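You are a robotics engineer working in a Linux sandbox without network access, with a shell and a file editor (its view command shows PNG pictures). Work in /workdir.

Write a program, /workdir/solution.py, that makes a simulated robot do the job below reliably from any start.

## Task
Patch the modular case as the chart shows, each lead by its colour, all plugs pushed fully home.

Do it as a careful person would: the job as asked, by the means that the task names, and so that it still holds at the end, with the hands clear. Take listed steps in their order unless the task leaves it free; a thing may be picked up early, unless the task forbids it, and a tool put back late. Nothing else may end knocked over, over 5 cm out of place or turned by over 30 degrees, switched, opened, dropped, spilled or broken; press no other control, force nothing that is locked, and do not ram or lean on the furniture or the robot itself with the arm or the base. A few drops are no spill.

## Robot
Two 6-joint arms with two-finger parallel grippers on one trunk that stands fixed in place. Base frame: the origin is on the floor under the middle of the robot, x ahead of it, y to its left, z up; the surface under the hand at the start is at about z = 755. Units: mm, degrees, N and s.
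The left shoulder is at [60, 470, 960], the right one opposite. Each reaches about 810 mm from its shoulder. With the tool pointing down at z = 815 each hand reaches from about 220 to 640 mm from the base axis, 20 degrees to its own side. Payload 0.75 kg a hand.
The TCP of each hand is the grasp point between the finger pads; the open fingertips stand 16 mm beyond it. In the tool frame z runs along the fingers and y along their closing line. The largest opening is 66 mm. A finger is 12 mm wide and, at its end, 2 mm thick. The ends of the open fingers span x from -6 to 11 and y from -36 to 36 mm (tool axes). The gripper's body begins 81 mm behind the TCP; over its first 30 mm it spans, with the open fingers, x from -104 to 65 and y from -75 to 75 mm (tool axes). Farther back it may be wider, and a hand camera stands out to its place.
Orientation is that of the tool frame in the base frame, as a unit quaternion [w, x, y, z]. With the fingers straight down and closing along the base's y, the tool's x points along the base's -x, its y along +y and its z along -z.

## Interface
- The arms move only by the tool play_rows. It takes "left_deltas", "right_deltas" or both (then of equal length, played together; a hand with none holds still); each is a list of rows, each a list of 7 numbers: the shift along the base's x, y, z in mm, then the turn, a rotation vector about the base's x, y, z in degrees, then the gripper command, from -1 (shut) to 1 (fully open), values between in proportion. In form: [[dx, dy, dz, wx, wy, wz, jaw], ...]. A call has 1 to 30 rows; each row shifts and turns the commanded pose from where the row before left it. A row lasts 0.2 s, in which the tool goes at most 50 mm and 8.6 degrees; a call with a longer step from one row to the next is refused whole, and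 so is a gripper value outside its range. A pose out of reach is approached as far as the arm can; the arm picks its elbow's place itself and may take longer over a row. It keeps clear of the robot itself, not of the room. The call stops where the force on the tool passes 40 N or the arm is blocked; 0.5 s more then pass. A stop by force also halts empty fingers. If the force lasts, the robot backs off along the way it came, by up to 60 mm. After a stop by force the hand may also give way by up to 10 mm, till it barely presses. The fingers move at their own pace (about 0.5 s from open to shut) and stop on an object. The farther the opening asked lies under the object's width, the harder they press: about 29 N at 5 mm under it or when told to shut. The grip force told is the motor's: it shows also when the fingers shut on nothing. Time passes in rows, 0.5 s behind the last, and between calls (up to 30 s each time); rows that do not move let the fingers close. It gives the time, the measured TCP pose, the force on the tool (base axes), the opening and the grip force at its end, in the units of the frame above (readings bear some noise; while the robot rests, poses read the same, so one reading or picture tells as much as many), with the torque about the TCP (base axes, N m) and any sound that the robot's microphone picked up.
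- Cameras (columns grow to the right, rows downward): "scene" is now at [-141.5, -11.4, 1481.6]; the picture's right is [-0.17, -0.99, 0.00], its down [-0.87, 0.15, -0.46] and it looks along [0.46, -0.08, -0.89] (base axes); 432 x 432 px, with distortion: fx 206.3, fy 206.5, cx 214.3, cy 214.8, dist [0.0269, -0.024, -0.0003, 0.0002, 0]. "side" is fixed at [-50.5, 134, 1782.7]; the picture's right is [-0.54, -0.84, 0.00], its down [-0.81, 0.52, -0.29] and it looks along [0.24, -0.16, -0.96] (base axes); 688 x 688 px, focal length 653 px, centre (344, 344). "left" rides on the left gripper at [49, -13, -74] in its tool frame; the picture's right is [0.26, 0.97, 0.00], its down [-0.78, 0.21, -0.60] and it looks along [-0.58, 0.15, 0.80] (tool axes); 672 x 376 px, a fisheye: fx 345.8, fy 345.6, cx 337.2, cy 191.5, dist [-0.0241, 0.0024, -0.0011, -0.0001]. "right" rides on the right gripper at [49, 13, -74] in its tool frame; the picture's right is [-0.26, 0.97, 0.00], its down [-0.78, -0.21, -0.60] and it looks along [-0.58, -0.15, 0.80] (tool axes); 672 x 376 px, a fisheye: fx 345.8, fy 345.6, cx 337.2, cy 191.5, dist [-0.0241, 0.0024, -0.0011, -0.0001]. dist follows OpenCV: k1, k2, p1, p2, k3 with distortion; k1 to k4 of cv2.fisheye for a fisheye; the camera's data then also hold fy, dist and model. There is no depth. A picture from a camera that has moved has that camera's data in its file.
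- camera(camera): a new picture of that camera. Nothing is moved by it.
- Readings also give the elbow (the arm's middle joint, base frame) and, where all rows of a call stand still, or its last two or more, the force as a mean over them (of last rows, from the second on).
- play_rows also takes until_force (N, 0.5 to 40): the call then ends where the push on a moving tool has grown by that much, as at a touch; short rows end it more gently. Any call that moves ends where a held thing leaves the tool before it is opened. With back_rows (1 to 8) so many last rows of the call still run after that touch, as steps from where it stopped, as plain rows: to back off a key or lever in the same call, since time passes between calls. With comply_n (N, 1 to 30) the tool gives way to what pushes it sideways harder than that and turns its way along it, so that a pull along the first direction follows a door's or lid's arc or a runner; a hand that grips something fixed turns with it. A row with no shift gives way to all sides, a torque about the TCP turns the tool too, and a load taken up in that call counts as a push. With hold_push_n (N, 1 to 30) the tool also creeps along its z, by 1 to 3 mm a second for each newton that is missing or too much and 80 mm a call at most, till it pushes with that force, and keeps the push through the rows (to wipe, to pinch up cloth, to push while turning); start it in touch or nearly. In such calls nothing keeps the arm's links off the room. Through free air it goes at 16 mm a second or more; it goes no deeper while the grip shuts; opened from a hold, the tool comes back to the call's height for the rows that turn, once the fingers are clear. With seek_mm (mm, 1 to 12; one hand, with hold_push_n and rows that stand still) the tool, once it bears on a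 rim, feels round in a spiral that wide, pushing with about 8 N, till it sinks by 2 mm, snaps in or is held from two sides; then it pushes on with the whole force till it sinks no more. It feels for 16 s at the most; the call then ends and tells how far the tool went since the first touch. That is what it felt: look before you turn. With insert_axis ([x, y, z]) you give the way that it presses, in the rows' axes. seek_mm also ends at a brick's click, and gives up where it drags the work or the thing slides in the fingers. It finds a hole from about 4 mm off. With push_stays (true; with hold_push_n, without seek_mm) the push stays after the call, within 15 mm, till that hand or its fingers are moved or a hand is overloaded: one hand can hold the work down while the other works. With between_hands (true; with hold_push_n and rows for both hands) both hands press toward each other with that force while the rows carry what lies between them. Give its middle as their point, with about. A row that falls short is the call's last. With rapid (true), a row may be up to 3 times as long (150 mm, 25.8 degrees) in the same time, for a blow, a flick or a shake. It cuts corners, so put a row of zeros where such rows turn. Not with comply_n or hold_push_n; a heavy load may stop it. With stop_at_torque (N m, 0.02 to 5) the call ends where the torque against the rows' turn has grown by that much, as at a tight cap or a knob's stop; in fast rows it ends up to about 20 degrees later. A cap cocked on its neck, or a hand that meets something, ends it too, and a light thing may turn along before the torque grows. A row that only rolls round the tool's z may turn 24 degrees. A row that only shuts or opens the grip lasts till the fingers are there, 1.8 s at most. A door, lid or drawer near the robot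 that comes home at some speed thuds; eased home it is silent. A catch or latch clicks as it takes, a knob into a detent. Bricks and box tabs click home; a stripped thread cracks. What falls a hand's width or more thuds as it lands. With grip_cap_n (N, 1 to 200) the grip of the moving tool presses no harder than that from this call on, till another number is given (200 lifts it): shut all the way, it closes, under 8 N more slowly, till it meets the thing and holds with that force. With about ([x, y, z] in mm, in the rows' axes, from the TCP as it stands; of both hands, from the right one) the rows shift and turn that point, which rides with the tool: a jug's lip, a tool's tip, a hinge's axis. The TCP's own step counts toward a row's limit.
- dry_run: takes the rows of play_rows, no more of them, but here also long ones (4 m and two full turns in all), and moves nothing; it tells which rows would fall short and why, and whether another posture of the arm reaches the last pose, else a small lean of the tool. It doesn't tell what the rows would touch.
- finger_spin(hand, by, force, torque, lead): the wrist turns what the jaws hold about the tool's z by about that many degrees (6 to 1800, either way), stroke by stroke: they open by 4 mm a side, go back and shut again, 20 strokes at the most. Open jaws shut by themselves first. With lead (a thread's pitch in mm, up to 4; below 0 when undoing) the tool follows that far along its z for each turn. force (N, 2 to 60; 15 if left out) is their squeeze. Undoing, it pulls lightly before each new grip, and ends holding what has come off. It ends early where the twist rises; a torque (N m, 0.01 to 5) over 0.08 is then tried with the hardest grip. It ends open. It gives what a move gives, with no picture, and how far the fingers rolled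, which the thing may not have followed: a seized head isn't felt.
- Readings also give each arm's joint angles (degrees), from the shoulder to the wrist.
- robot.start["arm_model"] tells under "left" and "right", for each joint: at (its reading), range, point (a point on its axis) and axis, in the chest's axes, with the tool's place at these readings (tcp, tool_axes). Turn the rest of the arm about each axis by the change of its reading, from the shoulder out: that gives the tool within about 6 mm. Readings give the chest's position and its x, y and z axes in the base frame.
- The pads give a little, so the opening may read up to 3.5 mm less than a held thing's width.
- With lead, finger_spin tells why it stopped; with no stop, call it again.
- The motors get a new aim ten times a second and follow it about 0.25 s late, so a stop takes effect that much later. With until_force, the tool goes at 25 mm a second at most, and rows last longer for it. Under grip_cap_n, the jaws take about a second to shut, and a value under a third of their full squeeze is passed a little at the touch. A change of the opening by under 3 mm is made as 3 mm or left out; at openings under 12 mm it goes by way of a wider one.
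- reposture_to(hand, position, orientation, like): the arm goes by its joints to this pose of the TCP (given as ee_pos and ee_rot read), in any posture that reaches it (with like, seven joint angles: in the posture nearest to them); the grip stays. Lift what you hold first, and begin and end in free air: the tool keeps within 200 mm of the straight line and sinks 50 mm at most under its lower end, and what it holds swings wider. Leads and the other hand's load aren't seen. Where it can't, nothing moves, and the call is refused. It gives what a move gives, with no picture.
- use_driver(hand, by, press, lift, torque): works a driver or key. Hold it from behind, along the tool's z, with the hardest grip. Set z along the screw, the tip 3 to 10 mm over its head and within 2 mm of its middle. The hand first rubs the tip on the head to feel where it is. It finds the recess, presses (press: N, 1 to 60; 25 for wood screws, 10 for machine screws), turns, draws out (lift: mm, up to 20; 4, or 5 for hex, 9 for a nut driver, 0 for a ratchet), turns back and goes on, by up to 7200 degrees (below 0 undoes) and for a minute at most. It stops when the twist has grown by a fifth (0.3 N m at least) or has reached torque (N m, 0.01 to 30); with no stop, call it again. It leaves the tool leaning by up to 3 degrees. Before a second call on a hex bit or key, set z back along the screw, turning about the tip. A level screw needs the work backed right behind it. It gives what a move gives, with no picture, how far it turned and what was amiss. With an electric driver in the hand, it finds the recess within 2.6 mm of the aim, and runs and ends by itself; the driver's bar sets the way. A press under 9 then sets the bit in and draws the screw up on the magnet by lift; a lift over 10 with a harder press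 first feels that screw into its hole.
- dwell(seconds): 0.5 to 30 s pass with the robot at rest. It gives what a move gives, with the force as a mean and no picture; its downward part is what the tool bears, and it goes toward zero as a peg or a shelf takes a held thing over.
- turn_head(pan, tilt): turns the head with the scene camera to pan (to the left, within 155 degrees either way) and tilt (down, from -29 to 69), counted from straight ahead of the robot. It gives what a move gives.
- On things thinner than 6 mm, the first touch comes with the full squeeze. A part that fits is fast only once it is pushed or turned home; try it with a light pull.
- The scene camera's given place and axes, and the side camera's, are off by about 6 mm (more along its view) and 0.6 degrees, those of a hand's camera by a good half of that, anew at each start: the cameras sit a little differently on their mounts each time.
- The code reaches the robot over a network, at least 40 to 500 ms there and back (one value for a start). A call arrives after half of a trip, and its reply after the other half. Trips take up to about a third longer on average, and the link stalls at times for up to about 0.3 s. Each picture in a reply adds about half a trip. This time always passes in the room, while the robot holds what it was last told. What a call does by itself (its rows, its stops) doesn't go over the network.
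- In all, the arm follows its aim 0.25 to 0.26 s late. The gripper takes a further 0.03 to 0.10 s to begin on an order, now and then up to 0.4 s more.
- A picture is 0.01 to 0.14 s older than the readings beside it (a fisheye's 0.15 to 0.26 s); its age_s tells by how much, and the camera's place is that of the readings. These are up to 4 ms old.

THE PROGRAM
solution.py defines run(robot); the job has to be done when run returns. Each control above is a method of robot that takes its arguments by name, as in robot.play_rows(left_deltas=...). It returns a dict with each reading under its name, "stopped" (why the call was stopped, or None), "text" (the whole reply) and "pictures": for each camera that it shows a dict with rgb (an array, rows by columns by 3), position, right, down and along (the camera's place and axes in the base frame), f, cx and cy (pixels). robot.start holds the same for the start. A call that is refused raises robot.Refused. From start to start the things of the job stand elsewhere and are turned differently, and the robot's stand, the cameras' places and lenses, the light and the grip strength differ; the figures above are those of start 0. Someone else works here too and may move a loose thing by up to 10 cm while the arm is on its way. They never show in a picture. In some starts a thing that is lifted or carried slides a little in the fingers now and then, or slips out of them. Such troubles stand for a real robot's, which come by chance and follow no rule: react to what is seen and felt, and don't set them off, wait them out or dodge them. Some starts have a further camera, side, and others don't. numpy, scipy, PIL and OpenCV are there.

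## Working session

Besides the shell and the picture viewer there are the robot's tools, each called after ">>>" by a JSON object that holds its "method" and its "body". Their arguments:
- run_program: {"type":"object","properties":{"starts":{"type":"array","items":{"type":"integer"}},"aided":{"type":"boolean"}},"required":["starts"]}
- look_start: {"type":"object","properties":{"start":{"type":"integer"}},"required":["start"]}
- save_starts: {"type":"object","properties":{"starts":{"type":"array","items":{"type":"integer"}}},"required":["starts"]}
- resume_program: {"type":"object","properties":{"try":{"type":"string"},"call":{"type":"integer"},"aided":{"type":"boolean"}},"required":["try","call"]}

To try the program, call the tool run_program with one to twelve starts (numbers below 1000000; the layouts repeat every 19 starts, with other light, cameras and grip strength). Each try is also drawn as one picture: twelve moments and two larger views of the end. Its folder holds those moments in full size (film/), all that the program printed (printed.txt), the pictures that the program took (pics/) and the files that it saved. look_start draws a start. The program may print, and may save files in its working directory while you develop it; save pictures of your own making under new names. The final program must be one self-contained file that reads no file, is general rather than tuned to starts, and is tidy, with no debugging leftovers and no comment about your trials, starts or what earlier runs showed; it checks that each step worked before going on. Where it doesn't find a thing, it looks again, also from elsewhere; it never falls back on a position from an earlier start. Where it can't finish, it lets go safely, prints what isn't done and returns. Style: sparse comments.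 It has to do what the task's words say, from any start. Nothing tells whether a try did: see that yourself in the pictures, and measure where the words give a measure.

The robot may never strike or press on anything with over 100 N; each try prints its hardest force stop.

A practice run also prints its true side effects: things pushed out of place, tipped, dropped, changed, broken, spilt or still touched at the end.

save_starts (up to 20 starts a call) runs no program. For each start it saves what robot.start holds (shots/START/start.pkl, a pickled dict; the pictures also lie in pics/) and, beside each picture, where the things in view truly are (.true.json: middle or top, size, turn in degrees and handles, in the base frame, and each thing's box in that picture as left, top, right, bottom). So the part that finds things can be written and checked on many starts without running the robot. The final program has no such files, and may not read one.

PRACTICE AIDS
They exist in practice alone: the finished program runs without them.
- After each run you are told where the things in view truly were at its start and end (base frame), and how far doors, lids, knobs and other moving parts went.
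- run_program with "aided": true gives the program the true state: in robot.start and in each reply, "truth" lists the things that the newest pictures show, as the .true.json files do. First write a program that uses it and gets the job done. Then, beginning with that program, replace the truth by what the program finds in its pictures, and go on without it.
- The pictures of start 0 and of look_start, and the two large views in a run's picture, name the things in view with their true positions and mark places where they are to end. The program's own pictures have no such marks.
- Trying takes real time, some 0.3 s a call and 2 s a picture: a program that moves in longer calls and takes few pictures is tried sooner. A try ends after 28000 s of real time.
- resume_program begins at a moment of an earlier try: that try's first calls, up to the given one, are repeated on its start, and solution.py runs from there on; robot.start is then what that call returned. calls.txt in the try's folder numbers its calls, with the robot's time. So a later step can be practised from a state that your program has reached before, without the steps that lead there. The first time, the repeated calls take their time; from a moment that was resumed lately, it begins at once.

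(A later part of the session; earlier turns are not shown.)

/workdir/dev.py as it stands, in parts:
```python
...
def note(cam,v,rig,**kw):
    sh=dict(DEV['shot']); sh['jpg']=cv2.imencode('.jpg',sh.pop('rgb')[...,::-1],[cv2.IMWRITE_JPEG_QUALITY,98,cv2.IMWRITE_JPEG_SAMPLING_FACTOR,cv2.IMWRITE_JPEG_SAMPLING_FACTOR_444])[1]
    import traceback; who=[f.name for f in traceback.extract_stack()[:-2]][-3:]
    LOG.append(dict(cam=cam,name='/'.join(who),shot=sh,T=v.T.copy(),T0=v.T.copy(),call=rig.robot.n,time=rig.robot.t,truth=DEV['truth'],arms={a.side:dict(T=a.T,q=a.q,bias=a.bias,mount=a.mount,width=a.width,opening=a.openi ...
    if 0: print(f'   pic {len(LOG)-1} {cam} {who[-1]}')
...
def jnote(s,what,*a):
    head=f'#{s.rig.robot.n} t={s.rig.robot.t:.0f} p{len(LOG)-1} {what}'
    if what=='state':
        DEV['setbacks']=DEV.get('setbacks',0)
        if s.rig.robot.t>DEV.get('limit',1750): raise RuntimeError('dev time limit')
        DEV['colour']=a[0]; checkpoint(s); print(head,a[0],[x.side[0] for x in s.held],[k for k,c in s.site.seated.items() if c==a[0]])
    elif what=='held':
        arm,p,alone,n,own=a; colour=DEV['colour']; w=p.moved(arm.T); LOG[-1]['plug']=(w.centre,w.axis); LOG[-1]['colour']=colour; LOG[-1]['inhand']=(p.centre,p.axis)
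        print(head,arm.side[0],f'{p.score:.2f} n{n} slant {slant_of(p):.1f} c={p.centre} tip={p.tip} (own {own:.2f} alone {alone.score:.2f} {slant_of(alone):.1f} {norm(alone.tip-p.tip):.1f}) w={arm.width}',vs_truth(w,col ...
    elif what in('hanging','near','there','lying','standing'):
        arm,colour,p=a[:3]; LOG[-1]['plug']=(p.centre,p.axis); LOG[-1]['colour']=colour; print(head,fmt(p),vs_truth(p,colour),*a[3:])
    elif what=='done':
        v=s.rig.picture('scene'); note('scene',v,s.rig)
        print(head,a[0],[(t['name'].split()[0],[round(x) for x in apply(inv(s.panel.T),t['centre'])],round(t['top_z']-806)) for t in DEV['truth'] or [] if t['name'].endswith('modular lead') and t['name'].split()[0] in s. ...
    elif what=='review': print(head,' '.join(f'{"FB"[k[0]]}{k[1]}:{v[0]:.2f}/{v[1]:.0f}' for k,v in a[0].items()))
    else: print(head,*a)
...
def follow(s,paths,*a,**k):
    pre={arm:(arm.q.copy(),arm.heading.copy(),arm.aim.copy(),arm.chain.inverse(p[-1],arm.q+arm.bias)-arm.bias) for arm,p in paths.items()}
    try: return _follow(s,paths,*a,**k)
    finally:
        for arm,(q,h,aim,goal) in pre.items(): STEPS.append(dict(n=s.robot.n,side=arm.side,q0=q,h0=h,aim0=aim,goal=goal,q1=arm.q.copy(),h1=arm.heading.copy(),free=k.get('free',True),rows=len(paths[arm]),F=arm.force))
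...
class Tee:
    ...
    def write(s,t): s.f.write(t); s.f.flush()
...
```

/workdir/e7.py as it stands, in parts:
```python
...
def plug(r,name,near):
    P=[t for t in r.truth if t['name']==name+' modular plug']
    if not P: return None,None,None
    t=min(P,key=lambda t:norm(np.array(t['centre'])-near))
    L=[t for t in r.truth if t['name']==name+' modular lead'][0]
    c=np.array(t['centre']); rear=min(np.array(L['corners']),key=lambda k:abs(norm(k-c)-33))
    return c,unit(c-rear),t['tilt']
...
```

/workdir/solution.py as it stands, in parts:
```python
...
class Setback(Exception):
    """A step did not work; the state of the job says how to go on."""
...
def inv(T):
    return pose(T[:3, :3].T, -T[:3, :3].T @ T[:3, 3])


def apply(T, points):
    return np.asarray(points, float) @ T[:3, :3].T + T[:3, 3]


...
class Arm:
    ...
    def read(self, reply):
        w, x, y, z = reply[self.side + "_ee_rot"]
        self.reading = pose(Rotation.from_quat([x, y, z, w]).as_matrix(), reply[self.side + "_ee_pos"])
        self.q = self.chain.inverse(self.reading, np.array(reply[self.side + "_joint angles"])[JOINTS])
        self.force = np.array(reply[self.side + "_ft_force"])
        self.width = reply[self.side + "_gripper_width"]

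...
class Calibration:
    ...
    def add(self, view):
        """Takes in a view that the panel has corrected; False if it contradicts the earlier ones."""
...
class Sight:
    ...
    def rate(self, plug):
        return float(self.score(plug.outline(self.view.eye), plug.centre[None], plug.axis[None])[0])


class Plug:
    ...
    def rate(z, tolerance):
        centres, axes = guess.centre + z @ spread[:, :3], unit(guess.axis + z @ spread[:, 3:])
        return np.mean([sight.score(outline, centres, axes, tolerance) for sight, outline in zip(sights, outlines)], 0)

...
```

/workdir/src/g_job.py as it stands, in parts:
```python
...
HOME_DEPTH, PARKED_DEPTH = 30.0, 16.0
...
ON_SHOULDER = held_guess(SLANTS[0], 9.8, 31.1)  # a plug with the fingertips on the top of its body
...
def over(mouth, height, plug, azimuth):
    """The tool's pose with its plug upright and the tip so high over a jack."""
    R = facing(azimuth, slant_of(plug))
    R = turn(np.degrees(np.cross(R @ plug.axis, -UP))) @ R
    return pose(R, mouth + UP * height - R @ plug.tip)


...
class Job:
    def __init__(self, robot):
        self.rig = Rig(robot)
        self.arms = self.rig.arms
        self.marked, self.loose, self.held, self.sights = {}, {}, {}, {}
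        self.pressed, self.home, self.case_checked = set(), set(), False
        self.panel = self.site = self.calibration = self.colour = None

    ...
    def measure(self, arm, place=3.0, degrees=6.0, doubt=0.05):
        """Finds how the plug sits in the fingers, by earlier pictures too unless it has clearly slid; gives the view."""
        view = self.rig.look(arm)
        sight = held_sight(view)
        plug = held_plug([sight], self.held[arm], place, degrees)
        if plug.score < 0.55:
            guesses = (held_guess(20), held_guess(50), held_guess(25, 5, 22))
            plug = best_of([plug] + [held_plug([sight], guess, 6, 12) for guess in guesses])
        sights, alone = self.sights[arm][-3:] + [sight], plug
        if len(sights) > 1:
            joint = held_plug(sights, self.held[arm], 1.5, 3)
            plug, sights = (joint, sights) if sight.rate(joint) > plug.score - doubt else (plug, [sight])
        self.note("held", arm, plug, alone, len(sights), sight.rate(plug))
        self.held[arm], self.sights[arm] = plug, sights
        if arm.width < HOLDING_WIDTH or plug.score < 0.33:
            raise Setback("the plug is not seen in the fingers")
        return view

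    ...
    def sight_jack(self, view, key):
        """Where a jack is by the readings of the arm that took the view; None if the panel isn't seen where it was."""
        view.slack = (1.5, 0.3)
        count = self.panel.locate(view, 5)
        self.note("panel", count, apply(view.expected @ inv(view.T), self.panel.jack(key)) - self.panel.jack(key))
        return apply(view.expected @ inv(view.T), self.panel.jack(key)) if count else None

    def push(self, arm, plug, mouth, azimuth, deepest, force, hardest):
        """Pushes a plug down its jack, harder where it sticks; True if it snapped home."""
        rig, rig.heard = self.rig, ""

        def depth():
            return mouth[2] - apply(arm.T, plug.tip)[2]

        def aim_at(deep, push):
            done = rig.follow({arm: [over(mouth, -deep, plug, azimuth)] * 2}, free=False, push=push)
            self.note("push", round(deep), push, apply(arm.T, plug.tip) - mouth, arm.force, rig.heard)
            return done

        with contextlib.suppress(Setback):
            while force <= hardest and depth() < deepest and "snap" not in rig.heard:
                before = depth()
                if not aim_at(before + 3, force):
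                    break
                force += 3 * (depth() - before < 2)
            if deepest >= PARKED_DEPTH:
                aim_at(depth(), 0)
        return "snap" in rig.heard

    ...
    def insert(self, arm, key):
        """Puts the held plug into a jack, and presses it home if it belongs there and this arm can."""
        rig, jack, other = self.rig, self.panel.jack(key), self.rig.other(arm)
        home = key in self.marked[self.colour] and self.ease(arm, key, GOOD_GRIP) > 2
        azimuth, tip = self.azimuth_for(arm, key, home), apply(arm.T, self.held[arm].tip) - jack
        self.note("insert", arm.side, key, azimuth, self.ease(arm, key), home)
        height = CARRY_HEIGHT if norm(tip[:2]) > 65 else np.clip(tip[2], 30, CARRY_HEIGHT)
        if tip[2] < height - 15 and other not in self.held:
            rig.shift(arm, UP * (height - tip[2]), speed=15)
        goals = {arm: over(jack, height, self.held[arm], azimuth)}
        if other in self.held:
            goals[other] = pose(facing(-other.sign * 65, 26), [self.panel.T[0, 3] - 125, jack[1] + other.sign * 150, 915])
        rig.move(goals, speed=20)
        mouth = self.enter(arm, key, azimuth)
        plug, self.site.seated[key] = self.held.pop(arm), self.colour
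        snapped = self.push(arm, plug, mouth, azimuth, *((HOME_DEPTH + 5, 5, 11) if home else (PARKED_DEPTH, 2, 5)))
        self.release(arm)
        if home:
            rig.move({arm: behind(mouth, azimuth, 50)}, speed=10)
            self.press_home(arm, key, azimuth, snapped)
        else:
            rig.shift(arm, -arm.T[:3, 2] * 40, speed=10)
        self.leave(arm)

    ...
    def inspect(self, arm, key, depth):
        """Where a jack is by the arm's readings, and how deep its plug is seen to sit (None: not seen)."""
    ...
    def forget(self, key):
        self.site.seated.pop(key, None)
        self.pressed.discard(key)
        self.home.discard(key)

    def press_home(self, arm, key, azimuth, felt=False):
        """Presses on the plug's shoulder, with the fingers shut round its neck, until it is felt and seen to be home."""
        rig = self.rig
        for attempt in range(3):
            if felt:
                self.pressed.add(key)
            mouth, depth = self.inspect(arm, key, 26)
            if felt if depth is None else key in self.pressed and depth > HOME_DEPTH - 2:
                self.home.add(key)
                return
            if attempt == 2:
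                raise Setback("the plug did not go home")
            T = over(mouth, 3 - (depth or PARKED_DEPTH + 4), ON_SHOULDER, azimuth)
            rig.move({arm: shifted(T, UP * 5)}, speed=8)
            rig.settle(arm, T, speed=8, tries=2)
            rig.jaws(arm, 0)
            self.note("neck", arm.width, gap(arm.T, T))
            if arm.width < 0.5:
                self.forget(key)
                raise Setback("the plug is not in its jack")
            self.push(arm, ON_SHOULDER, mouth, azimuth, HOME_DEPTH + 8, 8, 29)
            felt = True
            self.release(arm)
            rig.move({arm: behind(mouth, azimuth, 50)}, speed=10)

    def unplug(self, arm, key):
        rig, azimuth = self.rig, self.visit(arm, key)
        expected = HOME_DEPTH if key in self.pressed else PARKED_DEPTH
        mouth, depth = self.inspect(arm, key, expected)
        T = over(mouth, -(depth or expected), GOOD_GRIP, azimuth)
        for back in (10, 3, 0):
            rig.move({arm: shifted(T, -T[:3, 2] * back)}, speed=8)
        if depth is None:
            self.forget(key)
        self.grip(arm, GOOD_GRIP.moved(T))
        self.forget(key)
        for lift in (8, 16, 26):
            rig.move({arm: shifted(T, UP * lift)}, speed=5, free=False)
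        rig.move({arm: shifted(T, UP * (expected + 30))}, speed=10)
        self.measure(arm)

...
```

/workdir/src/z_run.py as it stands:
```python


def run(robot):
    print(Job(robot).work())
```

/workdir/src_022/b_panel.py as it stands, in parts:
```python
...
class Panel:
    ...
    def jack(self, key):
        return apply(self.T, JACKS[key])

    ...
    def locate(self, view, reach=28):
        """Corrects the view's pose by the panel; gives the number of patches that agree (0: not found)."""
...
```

```bash
cd /workdir && cp -r src src_024 && python3 - <<'E'
import re
s=open('src/g_job.py').read()
def rep(a,b,n=1):
    global s
    assert s.count(a)==n,(a,s.count(a)); s=s.replace(a,b)
rep("self.pressed, self.home, self.case_checked","self.snapped, self.home, self.case_checked")
rep("""        sights, alone = self.sights[arm][-3:] + [sight], plug
""","""        sights = self.sights[arm][-3:] + [sight]
        self.note("alone", plug)
""")
rep("""self.note("held", arm, plug, alone, len(sights), sight.rate(plug))""","""self.note("held", arm, plug, len(sights), sight.rate(plug))""")
rep("""        count = self.panel.locate(view, 5)
        self.note("panel", count, apply(view.expected @ inv(view.T), self.panel.jack(key)) - self.panel.jack(key))
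        return apply(view.expected @ inv(view.T), self.panel.jack(key)) if count else None
""","""        found = self.panel.locate(view, 5)
        self.note("panel", found, apply(view.expected @ inv(view.T), self.panel.jack(key)) - self.panel.jack(key))
        return apply(view.expected @ inv(view.T), self.panel.jack(key)) if found else None
""")
rep("""            done = rig.follow({arm: [over(mouth, -deep, plug, azimuth)] * 2}, free=False, push=push)
            self.note("push", round(deep), push, apply(arm.T, plug.tip) - mouth, arm.force, rig.heard)
            return done
""","""            return rig.follow({arm: [over(mouth, -deep, plug, azimuth)] * 2}, free=False, push=push)
""")
rep("""                    break
                force += 3 * (depth() - before < 2)
""","""                    break
                self.note("push", round(before + 3), force, apply(arm.T, plug.tip) - mouth, arm.force, rig.heard)
                force += 3 * (depth() - before < 2)
""")
rep("""        snapped = self.push(arm, plug, mouth, azimuth, *((HOME_DEPTH + 5, 5, 11) if home else (PARKED_DEPTH, 2, 5)))
""","""        if self.push(arm, plug, mouth, azimuth, *((HOME_DEPTH + 5, 5, 11) if home else (PARKED_DEPTH, 2, 5))):
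            self.snapped.add(key)
""")
rep("self.press_home(arm, key, azimuth, snapped)","self.press_home(arm, key, azimuth)")
rep("self.pressed.discard(key)","self.snapped.discard(key)")
a=s.index("    def press_home"); b=s.index("            T = over(mouth, 3 - (depth or PARKED_DEPTH + 4)")
s=s[:a]+'''    def press_home(self, arm, key, azimuth):
        """Presses on the plug's shoulder, with the fingers shut round its neck, until it is heard and seen to be home."""
        rig = self.rig
        for presses in range(4):
            mouth, depth = self.inspect(arm, key, 26)
            if depth is not None and depth < HOME_DEPTH - 3:
                self.snapped.discard(key)
            if key in self.snapped or presses == 3 and (depth or 0) > HOME_DEPTH - 1.5:
                self.home.add(key)
                return
            if presses == 3:
                raise Setback("the plug did not go home")
'''+s[b:]
rep("""            self.push(arm, ON_SHOULDER, mouth, azimuth, HOME_DEPTH + 8, 8, 29)
            felt = True
""","""            if self.push(arm, ON_SHOULDER, mouth, azimuth, HOME_DEPTH + 8, 8, 29):
                self.snapped.add(key)
""")
rep("expected = HOME_DEPTH if key in self.pressed else PARKED_DEPTH","expected = HOME_DEPTH if key in self.snapped else PARKED_DEPTH")
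open('src/g_job.py','w').write(s)
d=open('dev.py').read()
d=d.replace("    elif what=='held':\n        arm,p,alone,n,own=a;","    elif what=='alone': DEV['alone']=a[0]\n    elif what=='held':\n        arm,p,n,own=a; alone=DEV['alone'];")
open('dev.py','w').write(d)
E
cat > final.sh <<'E'
#!/bin/bash
cat src/[a-y]_*.py src/z_run.py | grep -v '^ *self\.note(' > solution.py
python3 -c "import ast;ast.parse(open('solution.py').read())" && grep -c "note" solution.py; wc -l solution.py; md5sum solution.py
E
chmod +x final.sh; ./final.sh; grep -n "note" solution.py; grep -n "pressed" solution.py; sed -n 60,190p src/b_panel.py
```

```text
1
1743 solution.py
6c5605db81e3da560b8f2e1bc5102bca  solution.py
1153:        """Finds the panel in a view, wherever it is, and takes note if the case has moved."""
    def __init__(self, T, far_view):
        self.T = T
        self.coarse = self._sheet((-43, 75), (-280, 280), 4.0).render(far_view)[0]
        self.patches = []

    def _sheet(self, *extent):
        return Sheet(self.T, *extent)

    @property
    def sheet(self):
        return self._sheet((-85, 115), (-210, 210), 0.5)

    def jack(self, key):
        return apply(self.T, JACKS[key])

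    def _fit_rings(self, view, pixels, jacks, limits, around=None):
        for reach, limit in limits:
            rays = view.rays(pixels)
            rings = view.eye + rays * ((self.T[2, 3] - view.eye[2]) / rays[:, 2:])
            d = np.linalg.norm(jacks[:, None] - rings, axis=2)
            hit = (d.min(1) < limit) & (np.linalg.norm(jacks - (jacks if around is None else around), axis=1) < reach)
            if hit.sum() < 3:
                return 0
            miss = fit_view(view, jacks[hit], pixels[d.argmin(1)[hit]])
        return int((miss < 1.2).sum())

    def _likeness(self, view):
        rgb, seen = self._sheet((-43, 75), (-280, 280), 4.0).render(view, cv2.blur(view.rgb, (5, 5)))
        lit = seen & (grey(rgb) > 0.6 * np.percentile(grey(rgb), 90))
        if lit.sum() < 100:
            return -1.0
        near, far = (t - t.mean(0) for t in (tints(rgb)[lit], tints(self.coarse)[lit]))
        bright = grey(self.coarse) > 0.6 * np.percentile(grey(self.coarse), 90)
        return float(unit(near.ravel()) @ unit(far.ravel()) * bright[lit].mean())

    def register(self, view):
        """Corrects a roughly known view by the jack rings, telling the columns apart by their colours."""
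        prior = view.T
        rings = find_rings(view, self._sheet((-110, 130), (-260, 260), 1.0), 0.6)[0]
        pixels = view.project(rings)
        lattice = apply(self.T, [JACKS[row, 0] - [0, 40 * col, 0] for row in (0, 1) for col in range(-7, 15)])
        best = (6, None)
        for ring, key in itertools.product(rings[:6], ((0, 4), (1, 4))):
            view.T = view.expected = shifted(prior, self.jack(key) - ring)
            count = self._fit_rings(view, pixels, lattice, ((60, 9), (130, 7), (400, 5), (400, 2.5)), self.jack(key))
            if count > best[0]:
                best = (count, view.T)
            if best[0] >= 11:
                break
        scores = []
        for columns in range(-4, 5) if best[1] is not None else ():
            view.T = shifted(best[1], self.T[:3, 1] * 40 * columns)
            scores.append((self._likeness(view), columns, view.T))
        scores.sort(reverse=True)
        if scores and scores[0][0] > max(0.4, scores[1][0] + 0.15):
            view.T = view.expected = scores[0][2]
            pixels = view.project(find_rings(view, self.sheet, 0.55)[0])
            count = self._fit_rings(view, pixels, apply(self.T, list(JACKS.values())), ((1, 3), (1, 2)))
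            if count >= 7:
                return count
        view.T = view.expected = prior
        return 0

    def cast(self, views):
        """The panel's mean tint in these views, glare and print left out."""
        points = apply(self.T, [[x, JACKS[0, col][1], 0] for x in (0, 42, -40) for col in range(8)])
        pixels = [view.project(points) for view in views]
        rgb = np.array([view.sample(uv[None])[0] * view.inside(uv)[:, None] for view, uv in zip(views, pixels)], float)
        rgb = rgb.reshape(-1, 8, 3)
        plain = (rgb.max(2) < 245) & (rgb.min(2) > 80)
        return np.mean([np.median(tints(rgb[plain[:, col], col]), 0) for col in range(8) if plain[:, col].any()], 0)

    def learn(self, views):
        """Keeps, of each jack, label and title, the crispest look that two views agree on."""
        images = [(grey(rgb), seen) for rgb, seen in (self.sheet.render(v) for v in views)]
        spots = [(p[:2], (10, 10)) for p in JACKS.values()]
        spots += [(p[:2] - [15.5, dy], (6.5, 11)) for p in JACKS.values() for dy in (-8.5, 8.5)]
        spots += [(np.array([70.0, JACKS[0, col][1]]), (7, 16)) for col in range(8)]
        self.patches = []
        for xy, size in spots:
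            (r, c), (dr, dc) = np.round(self.sheet.cell(xy)).astype(int), np.divide(size, 0.5).astype(int)
            box = np.s_[r - dr:r + dr + 1, c - dc:c + dc + 1]
            cuts = [im[box] for im, seen in images if seen[box].all() and np.median(im[box]) > 60]
            pairs = [(cv2.matchTemplate(a, b, cv2.TM_CCOEFF_NORMED)[0, 0], a, b)
                     for a, b in itertools.combinations(cuts, 2)]
            pairs = [(s * min(a.std(), b.std()) ** 0.3, (a + b) / 2) for s, a, b in pairs if s > 0.75]
            if pairs:
                self.patches.append(((r, c), max(pairs, key=lambda e: e[0])[1]))
        return len(self.patches)

    def _matches(self, view, reach, most):
        rgb, seen = self.sheet.render(view)
        image, found = grey(rgb) * seen, []
        n = int(reach / self.sheet.step)
        for index, ((r, c), patch) in enumerate(self.patches):
            dr, dc = np.array(patch.shape) // 2
            r0, c0 = max(r - dr - n, 0), max(c - dc - n, 0)
            score = cv2.matchTemplate(image[r0:r + dr + n + 1, c0:c + dc + n + 1], patch, cv2.TM_CCOEFF_NORMED)
            found += [(index, r, c, r0 + dr + pr, c0 + dc + pc, s) for pr, pc, s in peaks(score, 0.62, 9, most)]
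        return np.array(found).reshape(-1, 6)

    def _refit(self, view, found):
        return fit_view(view, self.sheet.world(found[:, 1:3]), view.project(self.sheet.world(found[:, 3:5])))

    def locate(self, view, reach=28):
        """Corrects the view's pose by the panel; gives the number of patches that agree (0: not found)."""
        prior = view.T
        found = self._matches(view, reach, 3)
        if len(found) >= 6:
            shift = found[:, 3:5] - found[:, 1:3]
            apart = np.linalg.norm(found[:, None, 1:3] - found[:, 1:3], axis=2)
            differ = np.linalg.norm(shift[:, None] - shift, axis=2) / (4 + 0.08 * apart)
            votes = np.maximum(1 - differ ** 2, 0) * (found[:, 5] - 0.5)
            found = found[differ[votes.sum(1).argmax()] < 1]
            for reach in (5, 2):
                if len(found) < 6:
                    break
                self._refit(view, found)
                found = self._matches(view, reach, 1)
            else:
                if len(found) >= 6:
                    agree = self._refit(view, found) < 1.5
                    labels = sum(np.ptp(self.patches[int(index)][1].shape) > 0 for index in found[agree, 0])
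                    if agree.sum() >= 7 and labels >= 3 and np.ptp(found[agree, 1]) > 25 and np.ptp(found[agree, 2]) > 100:
                        return int(agree.sum())
        view.T = prior
        return 0
```

>>> {"method": "run_program", "body": {"starts": [1003,1006,1009,1012,1013,1016,1001,1014]}}

```text
start 1003: the program ran to its end; ended at 1032 s after 870 calls; force stops 0; side effects: none; picture: runs/025_start1003/film.png
truly, at the start (base frame, mm): red modular lead middle [338.0, 352.0, 758.0]; red modular plug middle [311.0, 248.0, 762.0], turned 118.0 degrees; red modular plug middle [347.0, 245.0, 762.0], turned 167.0 degrees; white modular lead middle [313.0, -390.0, 758.0]; white modular plug middle [306.0, -282.0, 762.0], turned 150.0 degrees; white modular plug middle [342.0, -286.0, 762.0], turned 21.0 degrees; green modular lead middle [396.0, 386.0, 758.0]; green modular plug middle [389.0, 278.0, 762.0], turned 18.0 degrees; green modular plug middle [424.0, 282.0, 762.0], turned 172.0 degrees; blue modular lead middle [412.0, -368.0, 758.0]; blue modular plug middle [390.0, -263.0, 762.0], turned 164.0 degrees; blue modular plug middle [426.0, -261.0, 762.0], turned 23.0 degrees; orange modular lead middle [484.0, 365.0, 758.0]; orange modular plug middle [466.0, 259.0, 762.0], turned 12.0 degrees; orange modular plug middle [502.0, 258.0, 762.0], turned 173.0 degrees; purple modular lead middle [484.0, -367.0, 758.0]
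truly, at the end (base frame, mm): red modular lead middle [404.0, 90.0, 889.0]; red modular plug middle [358.0, 58.0, 812.0], turned -65.0 degrees; red modular plug middle [358.0, 138.0, 812.0], turned 142.0 degrees; white modular lead middle [375.0, 72.0, 885.0]; white modular plug middle [358.0, 18.0, 813.0], turned 43.0 degrees; white modular plug middle [316.0, 58.0, 812.0], turned 7.0 degrees; green modular lead middle [352.0, 43.0, 889.0]; green modular plug middle [359.0, -62.0, 813.0], turned -44.0 degrees; green modular plug middle [316.0, 138.0, 812.0], turned 166.0 degrees; blue modular lead middle [384.0, -77.0, 871.0]; blue modular plug middle [359.0, -142.0, 813.0], turned 72.0 degrees; blue modular plug middle [317.0, -62.0, 812.0], turned -24.0 degrees; orange modular lead middle [340.0, -63.0, 897.0]; orange modular plug middle [317.0, -143.0, 812.0], turned -79.0 degrees; orange modular plug middle [316.0, 18.0, 812.0], turned 178.0 degrees; purple modular lead middle [347.0, 3.0, 889.0]
purple lead: the hanging plug was lost from sight
Patched and seen to be home: green, purple, white, orange, blue, red.

start 1006: the program ran to its end; ended at 1021 s after 878 calls; force stops 0; side effects: none; picture: runs/025_start1006/film.png
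truly, at the start (base frame, mm): red modular lead middle [297.0, 302.0, 758.0]; red modular plug middle [257.0, 202.0, 762.0], turned 131.0 degrees; red modular plug middle [292.0, 194.0, 762.0], turned 159.0 degrees; white modular lead middle [250.0, -403.0, 758.0]; white modular plug middle [251.0, -295.0, 762.0], turned 146.0 degrees; white modular plug middle [286.0, -302.0, 762.0], turned 17.0 degrees; green modular lead middle [360.0, 297.0, 758.0]; green modular plug middle [342.0, 190.0, 762.0], turned 11.0 degrees; green modular plug middle [378.0, 190.0, 762.0], turned 167.0 degrees; blue modular lead middle [347.0, -389.0, 758.0]; blue modular plug middle [334.0, -282.0, 762.0], turned 160.0 degrees; blue modular plug middle [370.0, -283.0, 762.0], turned 20.0 degrees; orange modular lead middle [434.0, 315.0, 758.0]; orange modular plug middle [416.0, 209.0, 762.0], turned 12.0 degrees; orange modular plug middle [452.0, 208.0, 762.0], turned 173.0 degrees; purple modular lead middle [434.0, -417.0, 758.0]
truly, at the end (base frame, mm): red modular lead middle [355.0, 53.0, 902.0]; red modular plug middle [320.0, 19.0, 813.0], turned -63.0 degrees; red modular plug middle [322.0, 99.0, 813.0], turned 135.0 degrees; white modular lead middle [331.0, 37.0, 881.0]; white modular plug middle [278.0, 20.0, 812.0], turned -104.0 degrees; white modular plug middle [320.0, -21.0, 812.0], turned 46.0 degrees; green modular lead middle [299.0, -1.0, 882.0]; green modular plug middle [318.0, -101.0, 812.0], turned -75.0 degrees; green modular plug middle [280.0, 100.0, 812.0], turned 131.0 degrees; blue modular lead middle [282.0, -141.0, 910.0]; blue modular plug middle [276.0, -100.0, 813.0], turned -141.0 degrees; blue modular plug middle [316.0, -181.0, 812.0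], turned 87.0 degrees; orange modular lead middle [286.0, -108.0, 904.0]; orange modular plug middle [274.0, -181.0, 812.0], turned -80.0 degrees; orange modular plug middle [278.0, -20.0, 812.0], turned 94.0 degrees; purple modular lead middle [299.0, -32.0, 892.0]
blue lead: the pin did not go into its jack
Patched and seen to be home: green, purple, white, orange, blue, red.

start 1009: the program ran to its end; ended at 1065 s after 843 calls; force stops 0; side effects: none; picture: runs/025_start1009/film.png
truly, at the start (base frame, mm): red modular lead middle [344.0, 386.0, 758.0]; red modular plug middle [321.0, 281.0, 762.0], turned 50.0 degrees; red modular plug middle [357.0, 279.0, 762.0], turned 169.0 degrees; white modular lead middle [332.0, -373.0, 758.0]; white modular plug middle [303.0, -269.0, 762.0], turned 162.0 degrees; white modular plug middle [339.0, -266.0, 762.0], turned 33.0 degrees; green modular lead middle [411.0, 369.0, 758.0]; green modular plug middle [391.0, 262.0, 762.0], turned 11.0 degrees; green modular plug middle [427.0, 262.0, 762.0], turned 165.0 degrees; blue modular lead middle [410.0, -376.0, 758.0]; blue modular plug middle [377.0, -274.0, 762.0], turned 170.0 degrees; blue modular plug middle [412.0, -268.0, 762.0], turned 30.0 degrees; orange modular lead middle [484.0, 365.0, 758.0]; orange modular plug middle [466.0, 259.0, 762.0], turned 12.0 degrees; orange modular plug middle [502.0, 258.0, 762.0], turned 173.0 degrees; purple modular lead middle [484.0, -367.0, 758.0]
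truly, at the end (base frame, mm): red modular lead middle [377.0, 93.0, 911.0]; red modular plug middle [379.0, 60.0, 812.0], turned -80.0 degrees; red modular plug middle [379.0, 140.0, 812.0], turned 113.0 degrees; white modular lead middle [390.0, 84.0, 871.0]; white modular plug middle [379.0, 20.0, 813.0], turned 42.0 degrees; white modular plug middle [337.0, 60.0, 812.0], turned -1.0 degrees; green modular lead middle [355.0, 43.0, 886.0]; green modular plug middle [379.0, -60.0, 813.0], turned -60.0 degrees; green modular plug middle [337.0, 140.0, 812.0], turned 163.0 degrees; blue modular lead middle [368.0, -90.0, 910.0]; blue modular plug middle [337.0, -60.0, 812.0], turned -113.0 degrees; blue modular plug middle [379.0, -140.0, 812.0], turned 75.0 degrees; orange modular lead middle [354.0, -61.0, 901.0]; orange modular plug middle [337.0, -140.0, 812.0], turned -69.0 degrees; orange modular plug middle [337.0, 20.0, 812.0], turned 163.0 degrees; purple modular lead middle [362.0, -4.0, 872.0]
Patched and seen to be home: green, purple, white, orange, blue, red.

start 1012: the program ran to its end; ended at 1283 s after 980 calls; force stops 1, the hardest at 40 N; side effects: none; picture: runs/025_start1012/film.png
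truly, at the start (base frame, mm): red modular lead middle [387.0, 366.0, 758.0]; red modular plug middle [368.0, 260.0, 762.0], turned 53.0 degrees; red modular plug middle [404.0, 260.0, 762.0], turned 171.0 degrees; white modular lead middle [343.0, -363.0, 758.0]; white modular plug middle [358.0, -256.0, 762.0], turned -3.0 degrees; white modular plug middle [392.0, -267.0, 762.0], turned -1.0 degrees; green modular lead middle [460.0, 347.0, 758.0]; green modular plug middle [442.0, 240.0, 762.0], turned 11.0 degrees; green modular plug middle [478.0, 240.0, 762.0], turned 167.0 degrees; blue modular lead middle [452.0, -339.0, 758.0]; blue modular plug middle [436.0, -233.0, 762.0], turned 161.0 degrees; blue modular plug middle [472.0, -234.0, 762.0], turned 21.0 degrees; orange modular lead middle [534.0, 365.0, 758.0]; orange modular plug middle [516.0, 259.0, 762.0], turned 12.0 degrees; orange modular plug middle [552.0, 258.0, 762.0], turned 173.0 degrees; purple modular lead middle [534.0, -367.0, 758.0]
truly, at the end (base frame, mm): red modular lead middle [472.0, 97.0, 892.0]; red modular plug middle [429.0, 60.0, 813.0], turned -83.0 degrees; red modular plug middle [429.0, 140.0, 813.0], turned 133.0 degrees; white modular lead middle [449.0, 72.0, 878.0]; white modular plug middle [429.0, 20.0, 812.0], turned 48.0 degrees; white modular plug middle [387.0, 60.0, 812.0], turned -16.0 degrees; green modular lead middle [444.0, 46.0, 877.0]; green modular plug middle [387.0, 140.0, 813.0], turned 169.0 degrees; green modular plug middle [429.0, -60.0, 812.0], turned -153.0 degrees; blue modular lead middle [453.0, -74.0, 873.0]; blue modular plug middle [429.0, -140.0, 813.0], turned 72.0 degrees; blue modular plug middle [387.0, -60.0, 812.0], turned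 -22.0 degrees; orange modular lead middle [404.0, -62.0, 901.0]; orange modular plug middle [387.0, -140.0, 812.0], turned -78.0 degrees; orange modular plug middle [387.0, 20.0, 813.0], turned 169.0 degrees; purple modular lead middle [410.0, 1.0, 870.0]
red lead: the pin did not go into its jack
white lead: the pin did not go into its jack
white lead: the pin did not go into its jack
white lead: the pin did not go into its jack
Patched and seen to be home: green, purple, white, orange, blue, red.

start 1013: the program ran to its end; ended at 1187 s after 848 calls; force stops 0; side effects: none; picture: runs/025_start1013/film.png
truly, at the start (base frame, mm): red modular lead middle [398.0, 365.0, 758.0]; red modular plug middle [369.0, 262.0, 762.0], turned 47.0 degrees; red modular plug middle [405.0, 258.0, 762.0], turned 165.0 degrees; white modular lead middle [377.0, -365.0, 758.0]; white modular plug middle [351.0, -261.0, 762.0], turned 150.0 degrees; white modular plug middle [387.0, -258.0, 762.0], turned 43.0 degrees; green modular lead middle [460.0, 347.0, 758.0]; green modular plug middle [442.0, 240.0, 762.0], turned 11.0 degrees; green modular plug middle [478.0, 240.0, 762.0], turned 167.0 degrees; blue modular lead middle [443.0, -396.0, 758.0]; blue modular plug middle [434.0, -289.0, 762.0], turned 160.0 degrees; blue modular plug middle [470.0, -292.0, 762.0], turned 50.0 degrees; orange modular lead middle [534.0, 365.0, 758.0]; orange modular plug middle [516.0, 259.0, 762.0], turned 12.0 degrees; orange modular plug middle [552.0, 258.0, 762.0], turned 173.0 degrees; purple modular lead middle [534.0, -367.0, 758.0]
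truly, at the end (base frame, mm): red modular lead middle [459.0, 88.0, 886.0]; red modular plug middle [414.0, 60.0, 812.0], turned -65.0 degrees; red modular plug middle [412.0, 140.0, 813.0], turned 139.0 degrees; white modular lead middle [432.0, 73.0, 884.0]; white modular plug middle [414.0, 20.0, 813.0], turned 40.0 degrees; white modular plug middle [372.0, 59.0, 813.0], turned 17.0 degrees; green modular lead middle [415.0, 47.0, 885.0]; green modular plug middle [416.0, -60.0, 812.0], turned -45.0 degrees; green modular plug middle [370.0, 139.0, 813.0], turned 157.0 degrees; blue modular lead middle [441.0, -75.0, 872.0]; blue modular plug middle [418.0, -140.0, 812.0], turned 78.0 degrees; blue modular plug middle [374.0, -61.0, 812.0], turned -39.0 degrees; orange modular lead middle [404.0, -61.0, 894.0]; orange modular plug middle [376.0, -141.0, 812.0], turned -66.0 degrees; orange modular plug middle [372.0, 19.0, 812.0], turned 164.0 degrees; purple modular lead middle [415.0, 7.0, 888.0]
Patched and seen to be home: green, purple, white, orange, blue, red.

start 1016: the program ran to its end; ended at 1078 s after 872 calls; force stops 1, the hardest at 40 N; side effects: none; picture: runs/025_start1016/film.png
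truly, at the start (base frame, mm): red modular lead middle [291.0, 331.0, 758.0]; red modular plug middle [258.0, 229.0, 762.0], turned 45.0 degrees; red modular plug middle [293.0, 223.0, 762.0], turned 163.0 degrees; white modular lead middle [287.0, -377.0, 758.0]; white modular plug middle [258.0, -273.0, 762.0], turned 152.0 degrees; white modular plug middle [294.0, -270.0, 762.0], turned 45.0 degrees; green modular lead middle [363.0, 306.0, 758.0]; green modular plug middle [344.0, 200.0, 762.0], turned 12.0 degrees; green modular plug middle [380.0, 199.0, 762.0], turned 166.0 degrees; blue modular lead middle [353.0, -422.0, 758.0]; blue modular plug middle [340.0, -315.0, 762.0], turned 162.0 degrees; blue modular plug middle [376.0, -317.0, 762.0], turned 52.0 degrees; orange modular lead middle [434.0, 315.0, 758.0]; orange modular plug middle [416.0, 209.0, 762.0], turned 12.0 degrees; orange modular plug middle [452.0, 208.0, 762.0], turned 173.0 degrees; purple modular lead middle [434.0, -417.0, 758.0]
truly, at the end (base frame, mm): red modular lead middle [362.0, 53.0, 871.0]; red modular plug middle [307.0, 99.0, 813.0], turned 162.0 degrees; red modular plug middle [310.0, 19.0, 812.0], turned -175.0 degrees; white modular lead middle [311.0, 18.0, 904.0]; white modular plug middle [268.0, 17.0, 812.0], turned -116.0 degrees; white modular plug middle [312.0, -21.0, 812.0], turned 35.0 degrees; green modular lead middle [289.0, -2.0, 887.0]; green modular plug middle [316.0, -101.0, 813.0], turned -71.0 degrees; green modular plug middle [265.0, 97.0, 813.0], turned 139.0 degrees; blue modular lead middle [308.0, -129.0, 910.0]; blue modular plug middle [274.0, -102.0, 812.0], turned -123.0 degrees; blue modular plug middle [319.0, -181.0, 813.0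], turned 72.0 degrees; orange modular lead middle [292.0, -102.0, 900.0]; orange modular plug middle [277.0, -183.0, 812.0], turned -77.0 degrees; orange modular plug middle [270.0, -23.0, 812.0], turned 173.0 degrees; purple modular lead middle [296.0, -34.0, 890.0]
white lead: the hanging plug was lost from sight
Patched and seen to be home: green, purple, white, orange, blue, red.

start 1001: the program ran to its end; ended at 988 s after 847 calls; force stops 0; side effects: none; picture: runs/025_start1001/film.png
truly, at the start (base frame, mm): red modular lead middle [326.0, 296.0, 758.0]; red modular plug middle [319.0, 188.0, 762.0], turned 59.0 degrees; red modular plug middle [355.0, 192.0, 762.0], turned 177.0 degrees; white modular lead middle [338.0, -476.0, 758.0]; white modular plug middle [311.0, -372.0, 762.0], turned 151.0 degrees; white modular plug middle [347.0, -369.0, 762.0], turned 44.0 degrees; green modular lead middle [410.0, 247.0, 758.0]; green modular plug middle [392.0, 140.0, 762.0], turned 11.0 degrees; green modular plug middle [428.0, 140.0, 762.0], turned 167.0 degrees; blue modular lead middle [404.0, -453.0, 758.0]; blue modular plug middle [391.0, -346.0, 762.0], turned 162.0 degrees; blue modular plug middle [427.0, -348.0, 762.0], turned 52.0 degrees; orange modular lead middle [484.0, 265.0, 758.0]; orange modular plug middle [466.0, 159.0, 762.0], turned 12.0 degrees; orange modular plug middle [502.0, 158.0, 762.0], turned 173.0 degrees; purple modular lead middle [484.0, -467.0, 758.0]
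truly, at the end (base frame, mm): red modular lead middle [402.0, -11.0, 899.0]; red modular plug middle [365.0, -46.0, 813.0], turned -82.0 degrees; red modular plug middle [362.0, 35.0, 812.0], turned 139.0 degrees; white modular lead middle [375.0, -29.0, 889.0]; white modular plug middle [367.0, -86.0, 812.0], turned 73.0 degrees; white modular plug middle [323.0, -47.0, 812.0], turned -3.0 degrees; green modular lead middle [355.0, -64.0, 890.0]; green modular plug middle [371.0, -165.0, 812.0], turned -18.0 degrees; green modular plug middle [320.0, 33.0, 812.0], turned 147.0 degrees; blue modular lead middle [396.0, -179.0, 874.0]; blue modular plug middle [375.0, -245.0, 813.0], turned 65.0 degrees; blue modular plug middle [329.0, -167.0, 812.0], turned -21.0 degrees; orange modular lead middle [354.0, -168.0, 897.0]; orange modular plug middle [332.0, -247.0, 813.0], turned -89.0 degrees; orange modular plug middle [325.0, -87.0, 812.0], turned 167.0 degrees; purple modular lead middle [357.0, -101.0, 892.0]
Patched and seen to be home: green, purple, white, orange, blue, red.

start 1014: the program ran to its end; ended at 1373 s after 945 calls; force stops 0; side effects: none; picture: runs/025_start1014/film.png
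truly, at the start (base frame, mm): red modular lead middle [274.0, 157.0, 758.0]; red modular plug middle [261.0, 50.0, 762.0], turned 148.0 degrees; red modular plug middle [297.0, 52.0, 762.0], turned 174.0 degrees; white modular lead middle [277.0, -555.0, 758.0]; white modular plug middle [272.0, -448.0, 762.0], turned 149.0 degrees; white modular plug middle [308.0, -452.0, 762.0], turned 20.0 degrees; green modular lead middle [360.0, 156.0, 758.0]; green modular plug middle [340.0, 50.0, 762.0], turned 11.0 degrees; green modular plug middle [376.0, 49.0, 762.0], turned 166.0 degrees; blue modular lead middle [360.0, -546.0, 758.0]; blue modular plug middle [342.0, -440.0, 762.0], turned 165.0 degrees; blue modular plug middle [378.0, -440.0, 762.0], turned 18.0 degrees; orange modular lead middle [434.0, 165.0, 758.0]; orange modular plug middle [416.0, 59.0, 762.0], turned 12.0 degrees; orange modular plug middle [452.0, 58.0, 762.0], turned 173.0 degrees; purple modular lead middle [434.0, -567.0, 758.0]
truly, at the end (base frame, mm): red modular lead middle [363.0, -121.0, 899.0]; red modular plug middle [327.0, -151.0, 812.0], turned -101.0 degrees; red modular plug middle [327.0, -70.0, 812.0], turned 141.0 degrees; white modular lead middle [325.0, -123.0, 875.0]; white modular plug middle [285.0, -150.0, 812.0], turned -116.0 degrees; white modular plug middle [327.0, -190.0, 813.0], turned 74.0 degrees; green modular lead middle [292.0, -171.0, 855.0]; green modular plug middle [326.0, -270.0, 813.0], turned -36.0 degrees; green modular plug middle [285.0, -70.0, 813.0], turned 139.0 degrees; blue modular lead middle [352.0, -287.0, 865.0]; blue modular plug middle [326.0, -351.0, 813.0], turned 59.0 degrees; blue modular plug middle [284.0, -270.0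, 812.0], turned -48.0 degrees; orange modular lead middle [270.0, -275.0, 898.0]; orange modular plug middle [284.0, -350.0, 813.0], turned -50.0 degrees; orange modular plug middle [285.0, -190.0, 812.0], turned 103.0 degrees; purple modular lead middle [326.0, -200.0, 868.0]
Patched and seen to be home: green, purple, white, orange, blue, red.
```

View /workdir/runs/025_start1012/film.png

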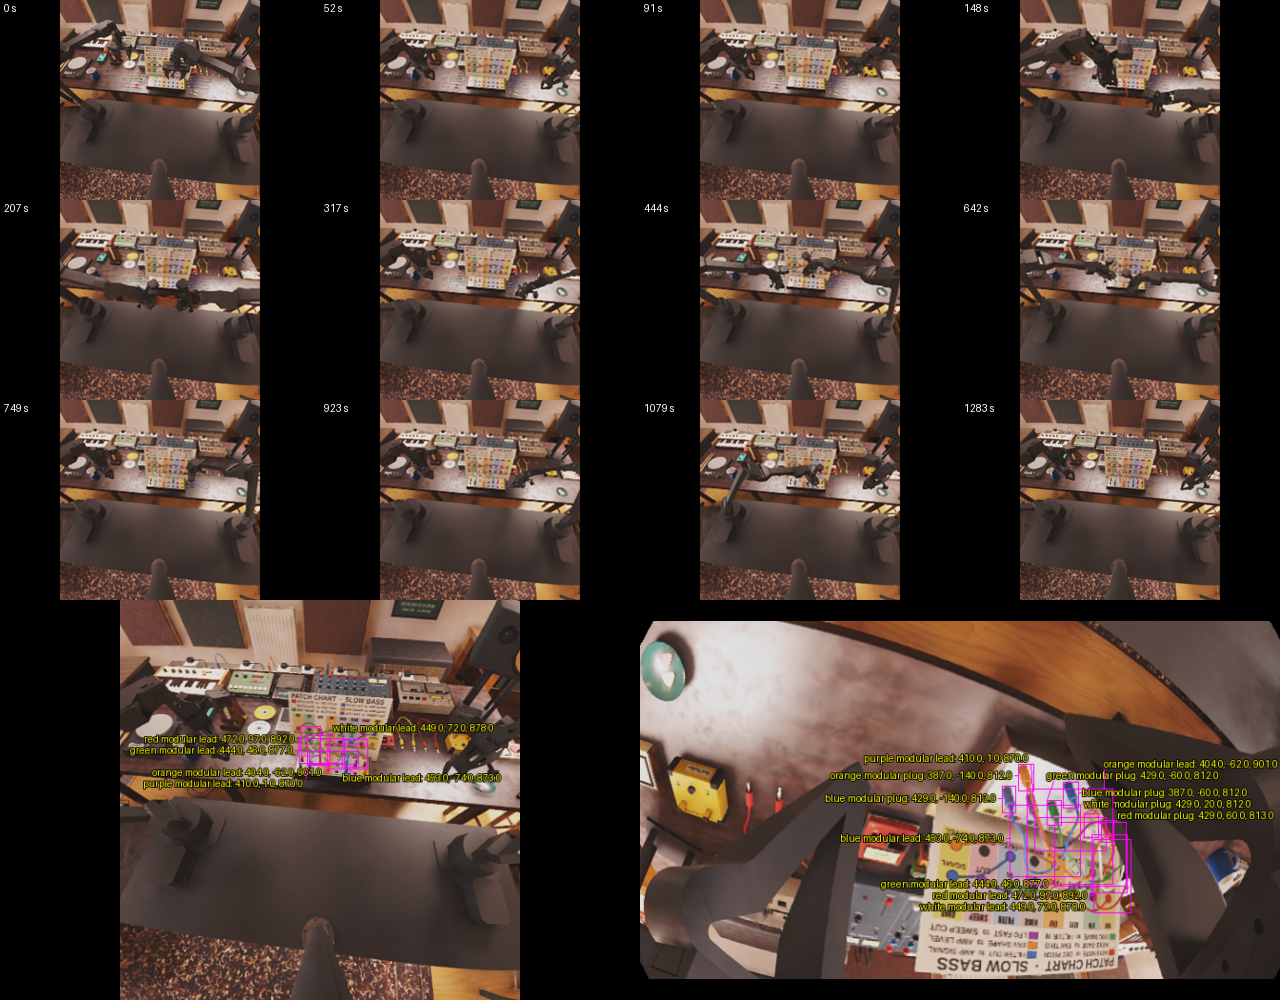

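```bash
cd /workdir; cp solution.py good_025.py; cp -r src src_025; ls runs/025_start1012 runs/025_start1012/film; ls runs/025_start1012/pics | head -5;  ls runs/025_start1012/pics | wc -l; head -20 runs/025_start1012/calls.txt | cut -c1-250; du -sh runs; df -h . | tail -1
```

```text
runs/025_start1012:
calls.txt
film
film.png
pics
printed.txt
solution.py

runs/025_start1012/film:
00_0s.png
01_52s.png
02_91s.png
03_148s.png
04_207s.png
05_317s.png
06_444s.png
07_642s.png
08_749s.png
09_923s.png
10_1079s.png
11_1283s.png
000_left.json
000_left.png
000_right.json
000_right.png
000_scene.json
406
1 2.8 s play_rows
2 3.9 s dwell
3 4.1 s camera
4 8.2 s play_rows
5 9.3 s dwell
6 9.5 s camera
7 11.0 s play_rows
8 12.1 s dwell
9 12.3 s camera
10 14.4 s play_rows
11 15.6 s dwell
12 15.7 s camera
13 19.2 s play_rows
14 20.4 s dwell
15 20.6 s camera
16 22.4 s play_rows
17 23.6 s dwell
18 23.7 s camera
19 25.2 s play_rows
20 26.4 s dwell
6.2G	runs
/dev/vda        252G  7.7G   74G  10% /
```

```bash
cd /workdir && cat > lastpics.py <<'E'
import sys,glob,cv2,numpy as np
# last review pictures of runs: lastpics.py RUN...
rows=[]
for r in sys.argv[1:]:
    P=sorted(glob.glob(f'runs/{r}/pics/*.png'))
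    L=[p for p in P if 'left' in p][-2:]; R=[p for p in P if 'right' in p][-3:]
    ims=[cv2.rotate(cv2.imread(p),cv2.ROTATE_180) for p in (L[0],R[0])]
    cv2.putText(ims[0],r,(5,18),0,.6,(0,255,255),2)
    rows.append(np.hstack(ims))
cv2.imwrite('v/a.png',np.vstack(rows))
E
python3 lastpics.py 025_start1012 025_start1014 025_start1016
```

```text
(no output)
```

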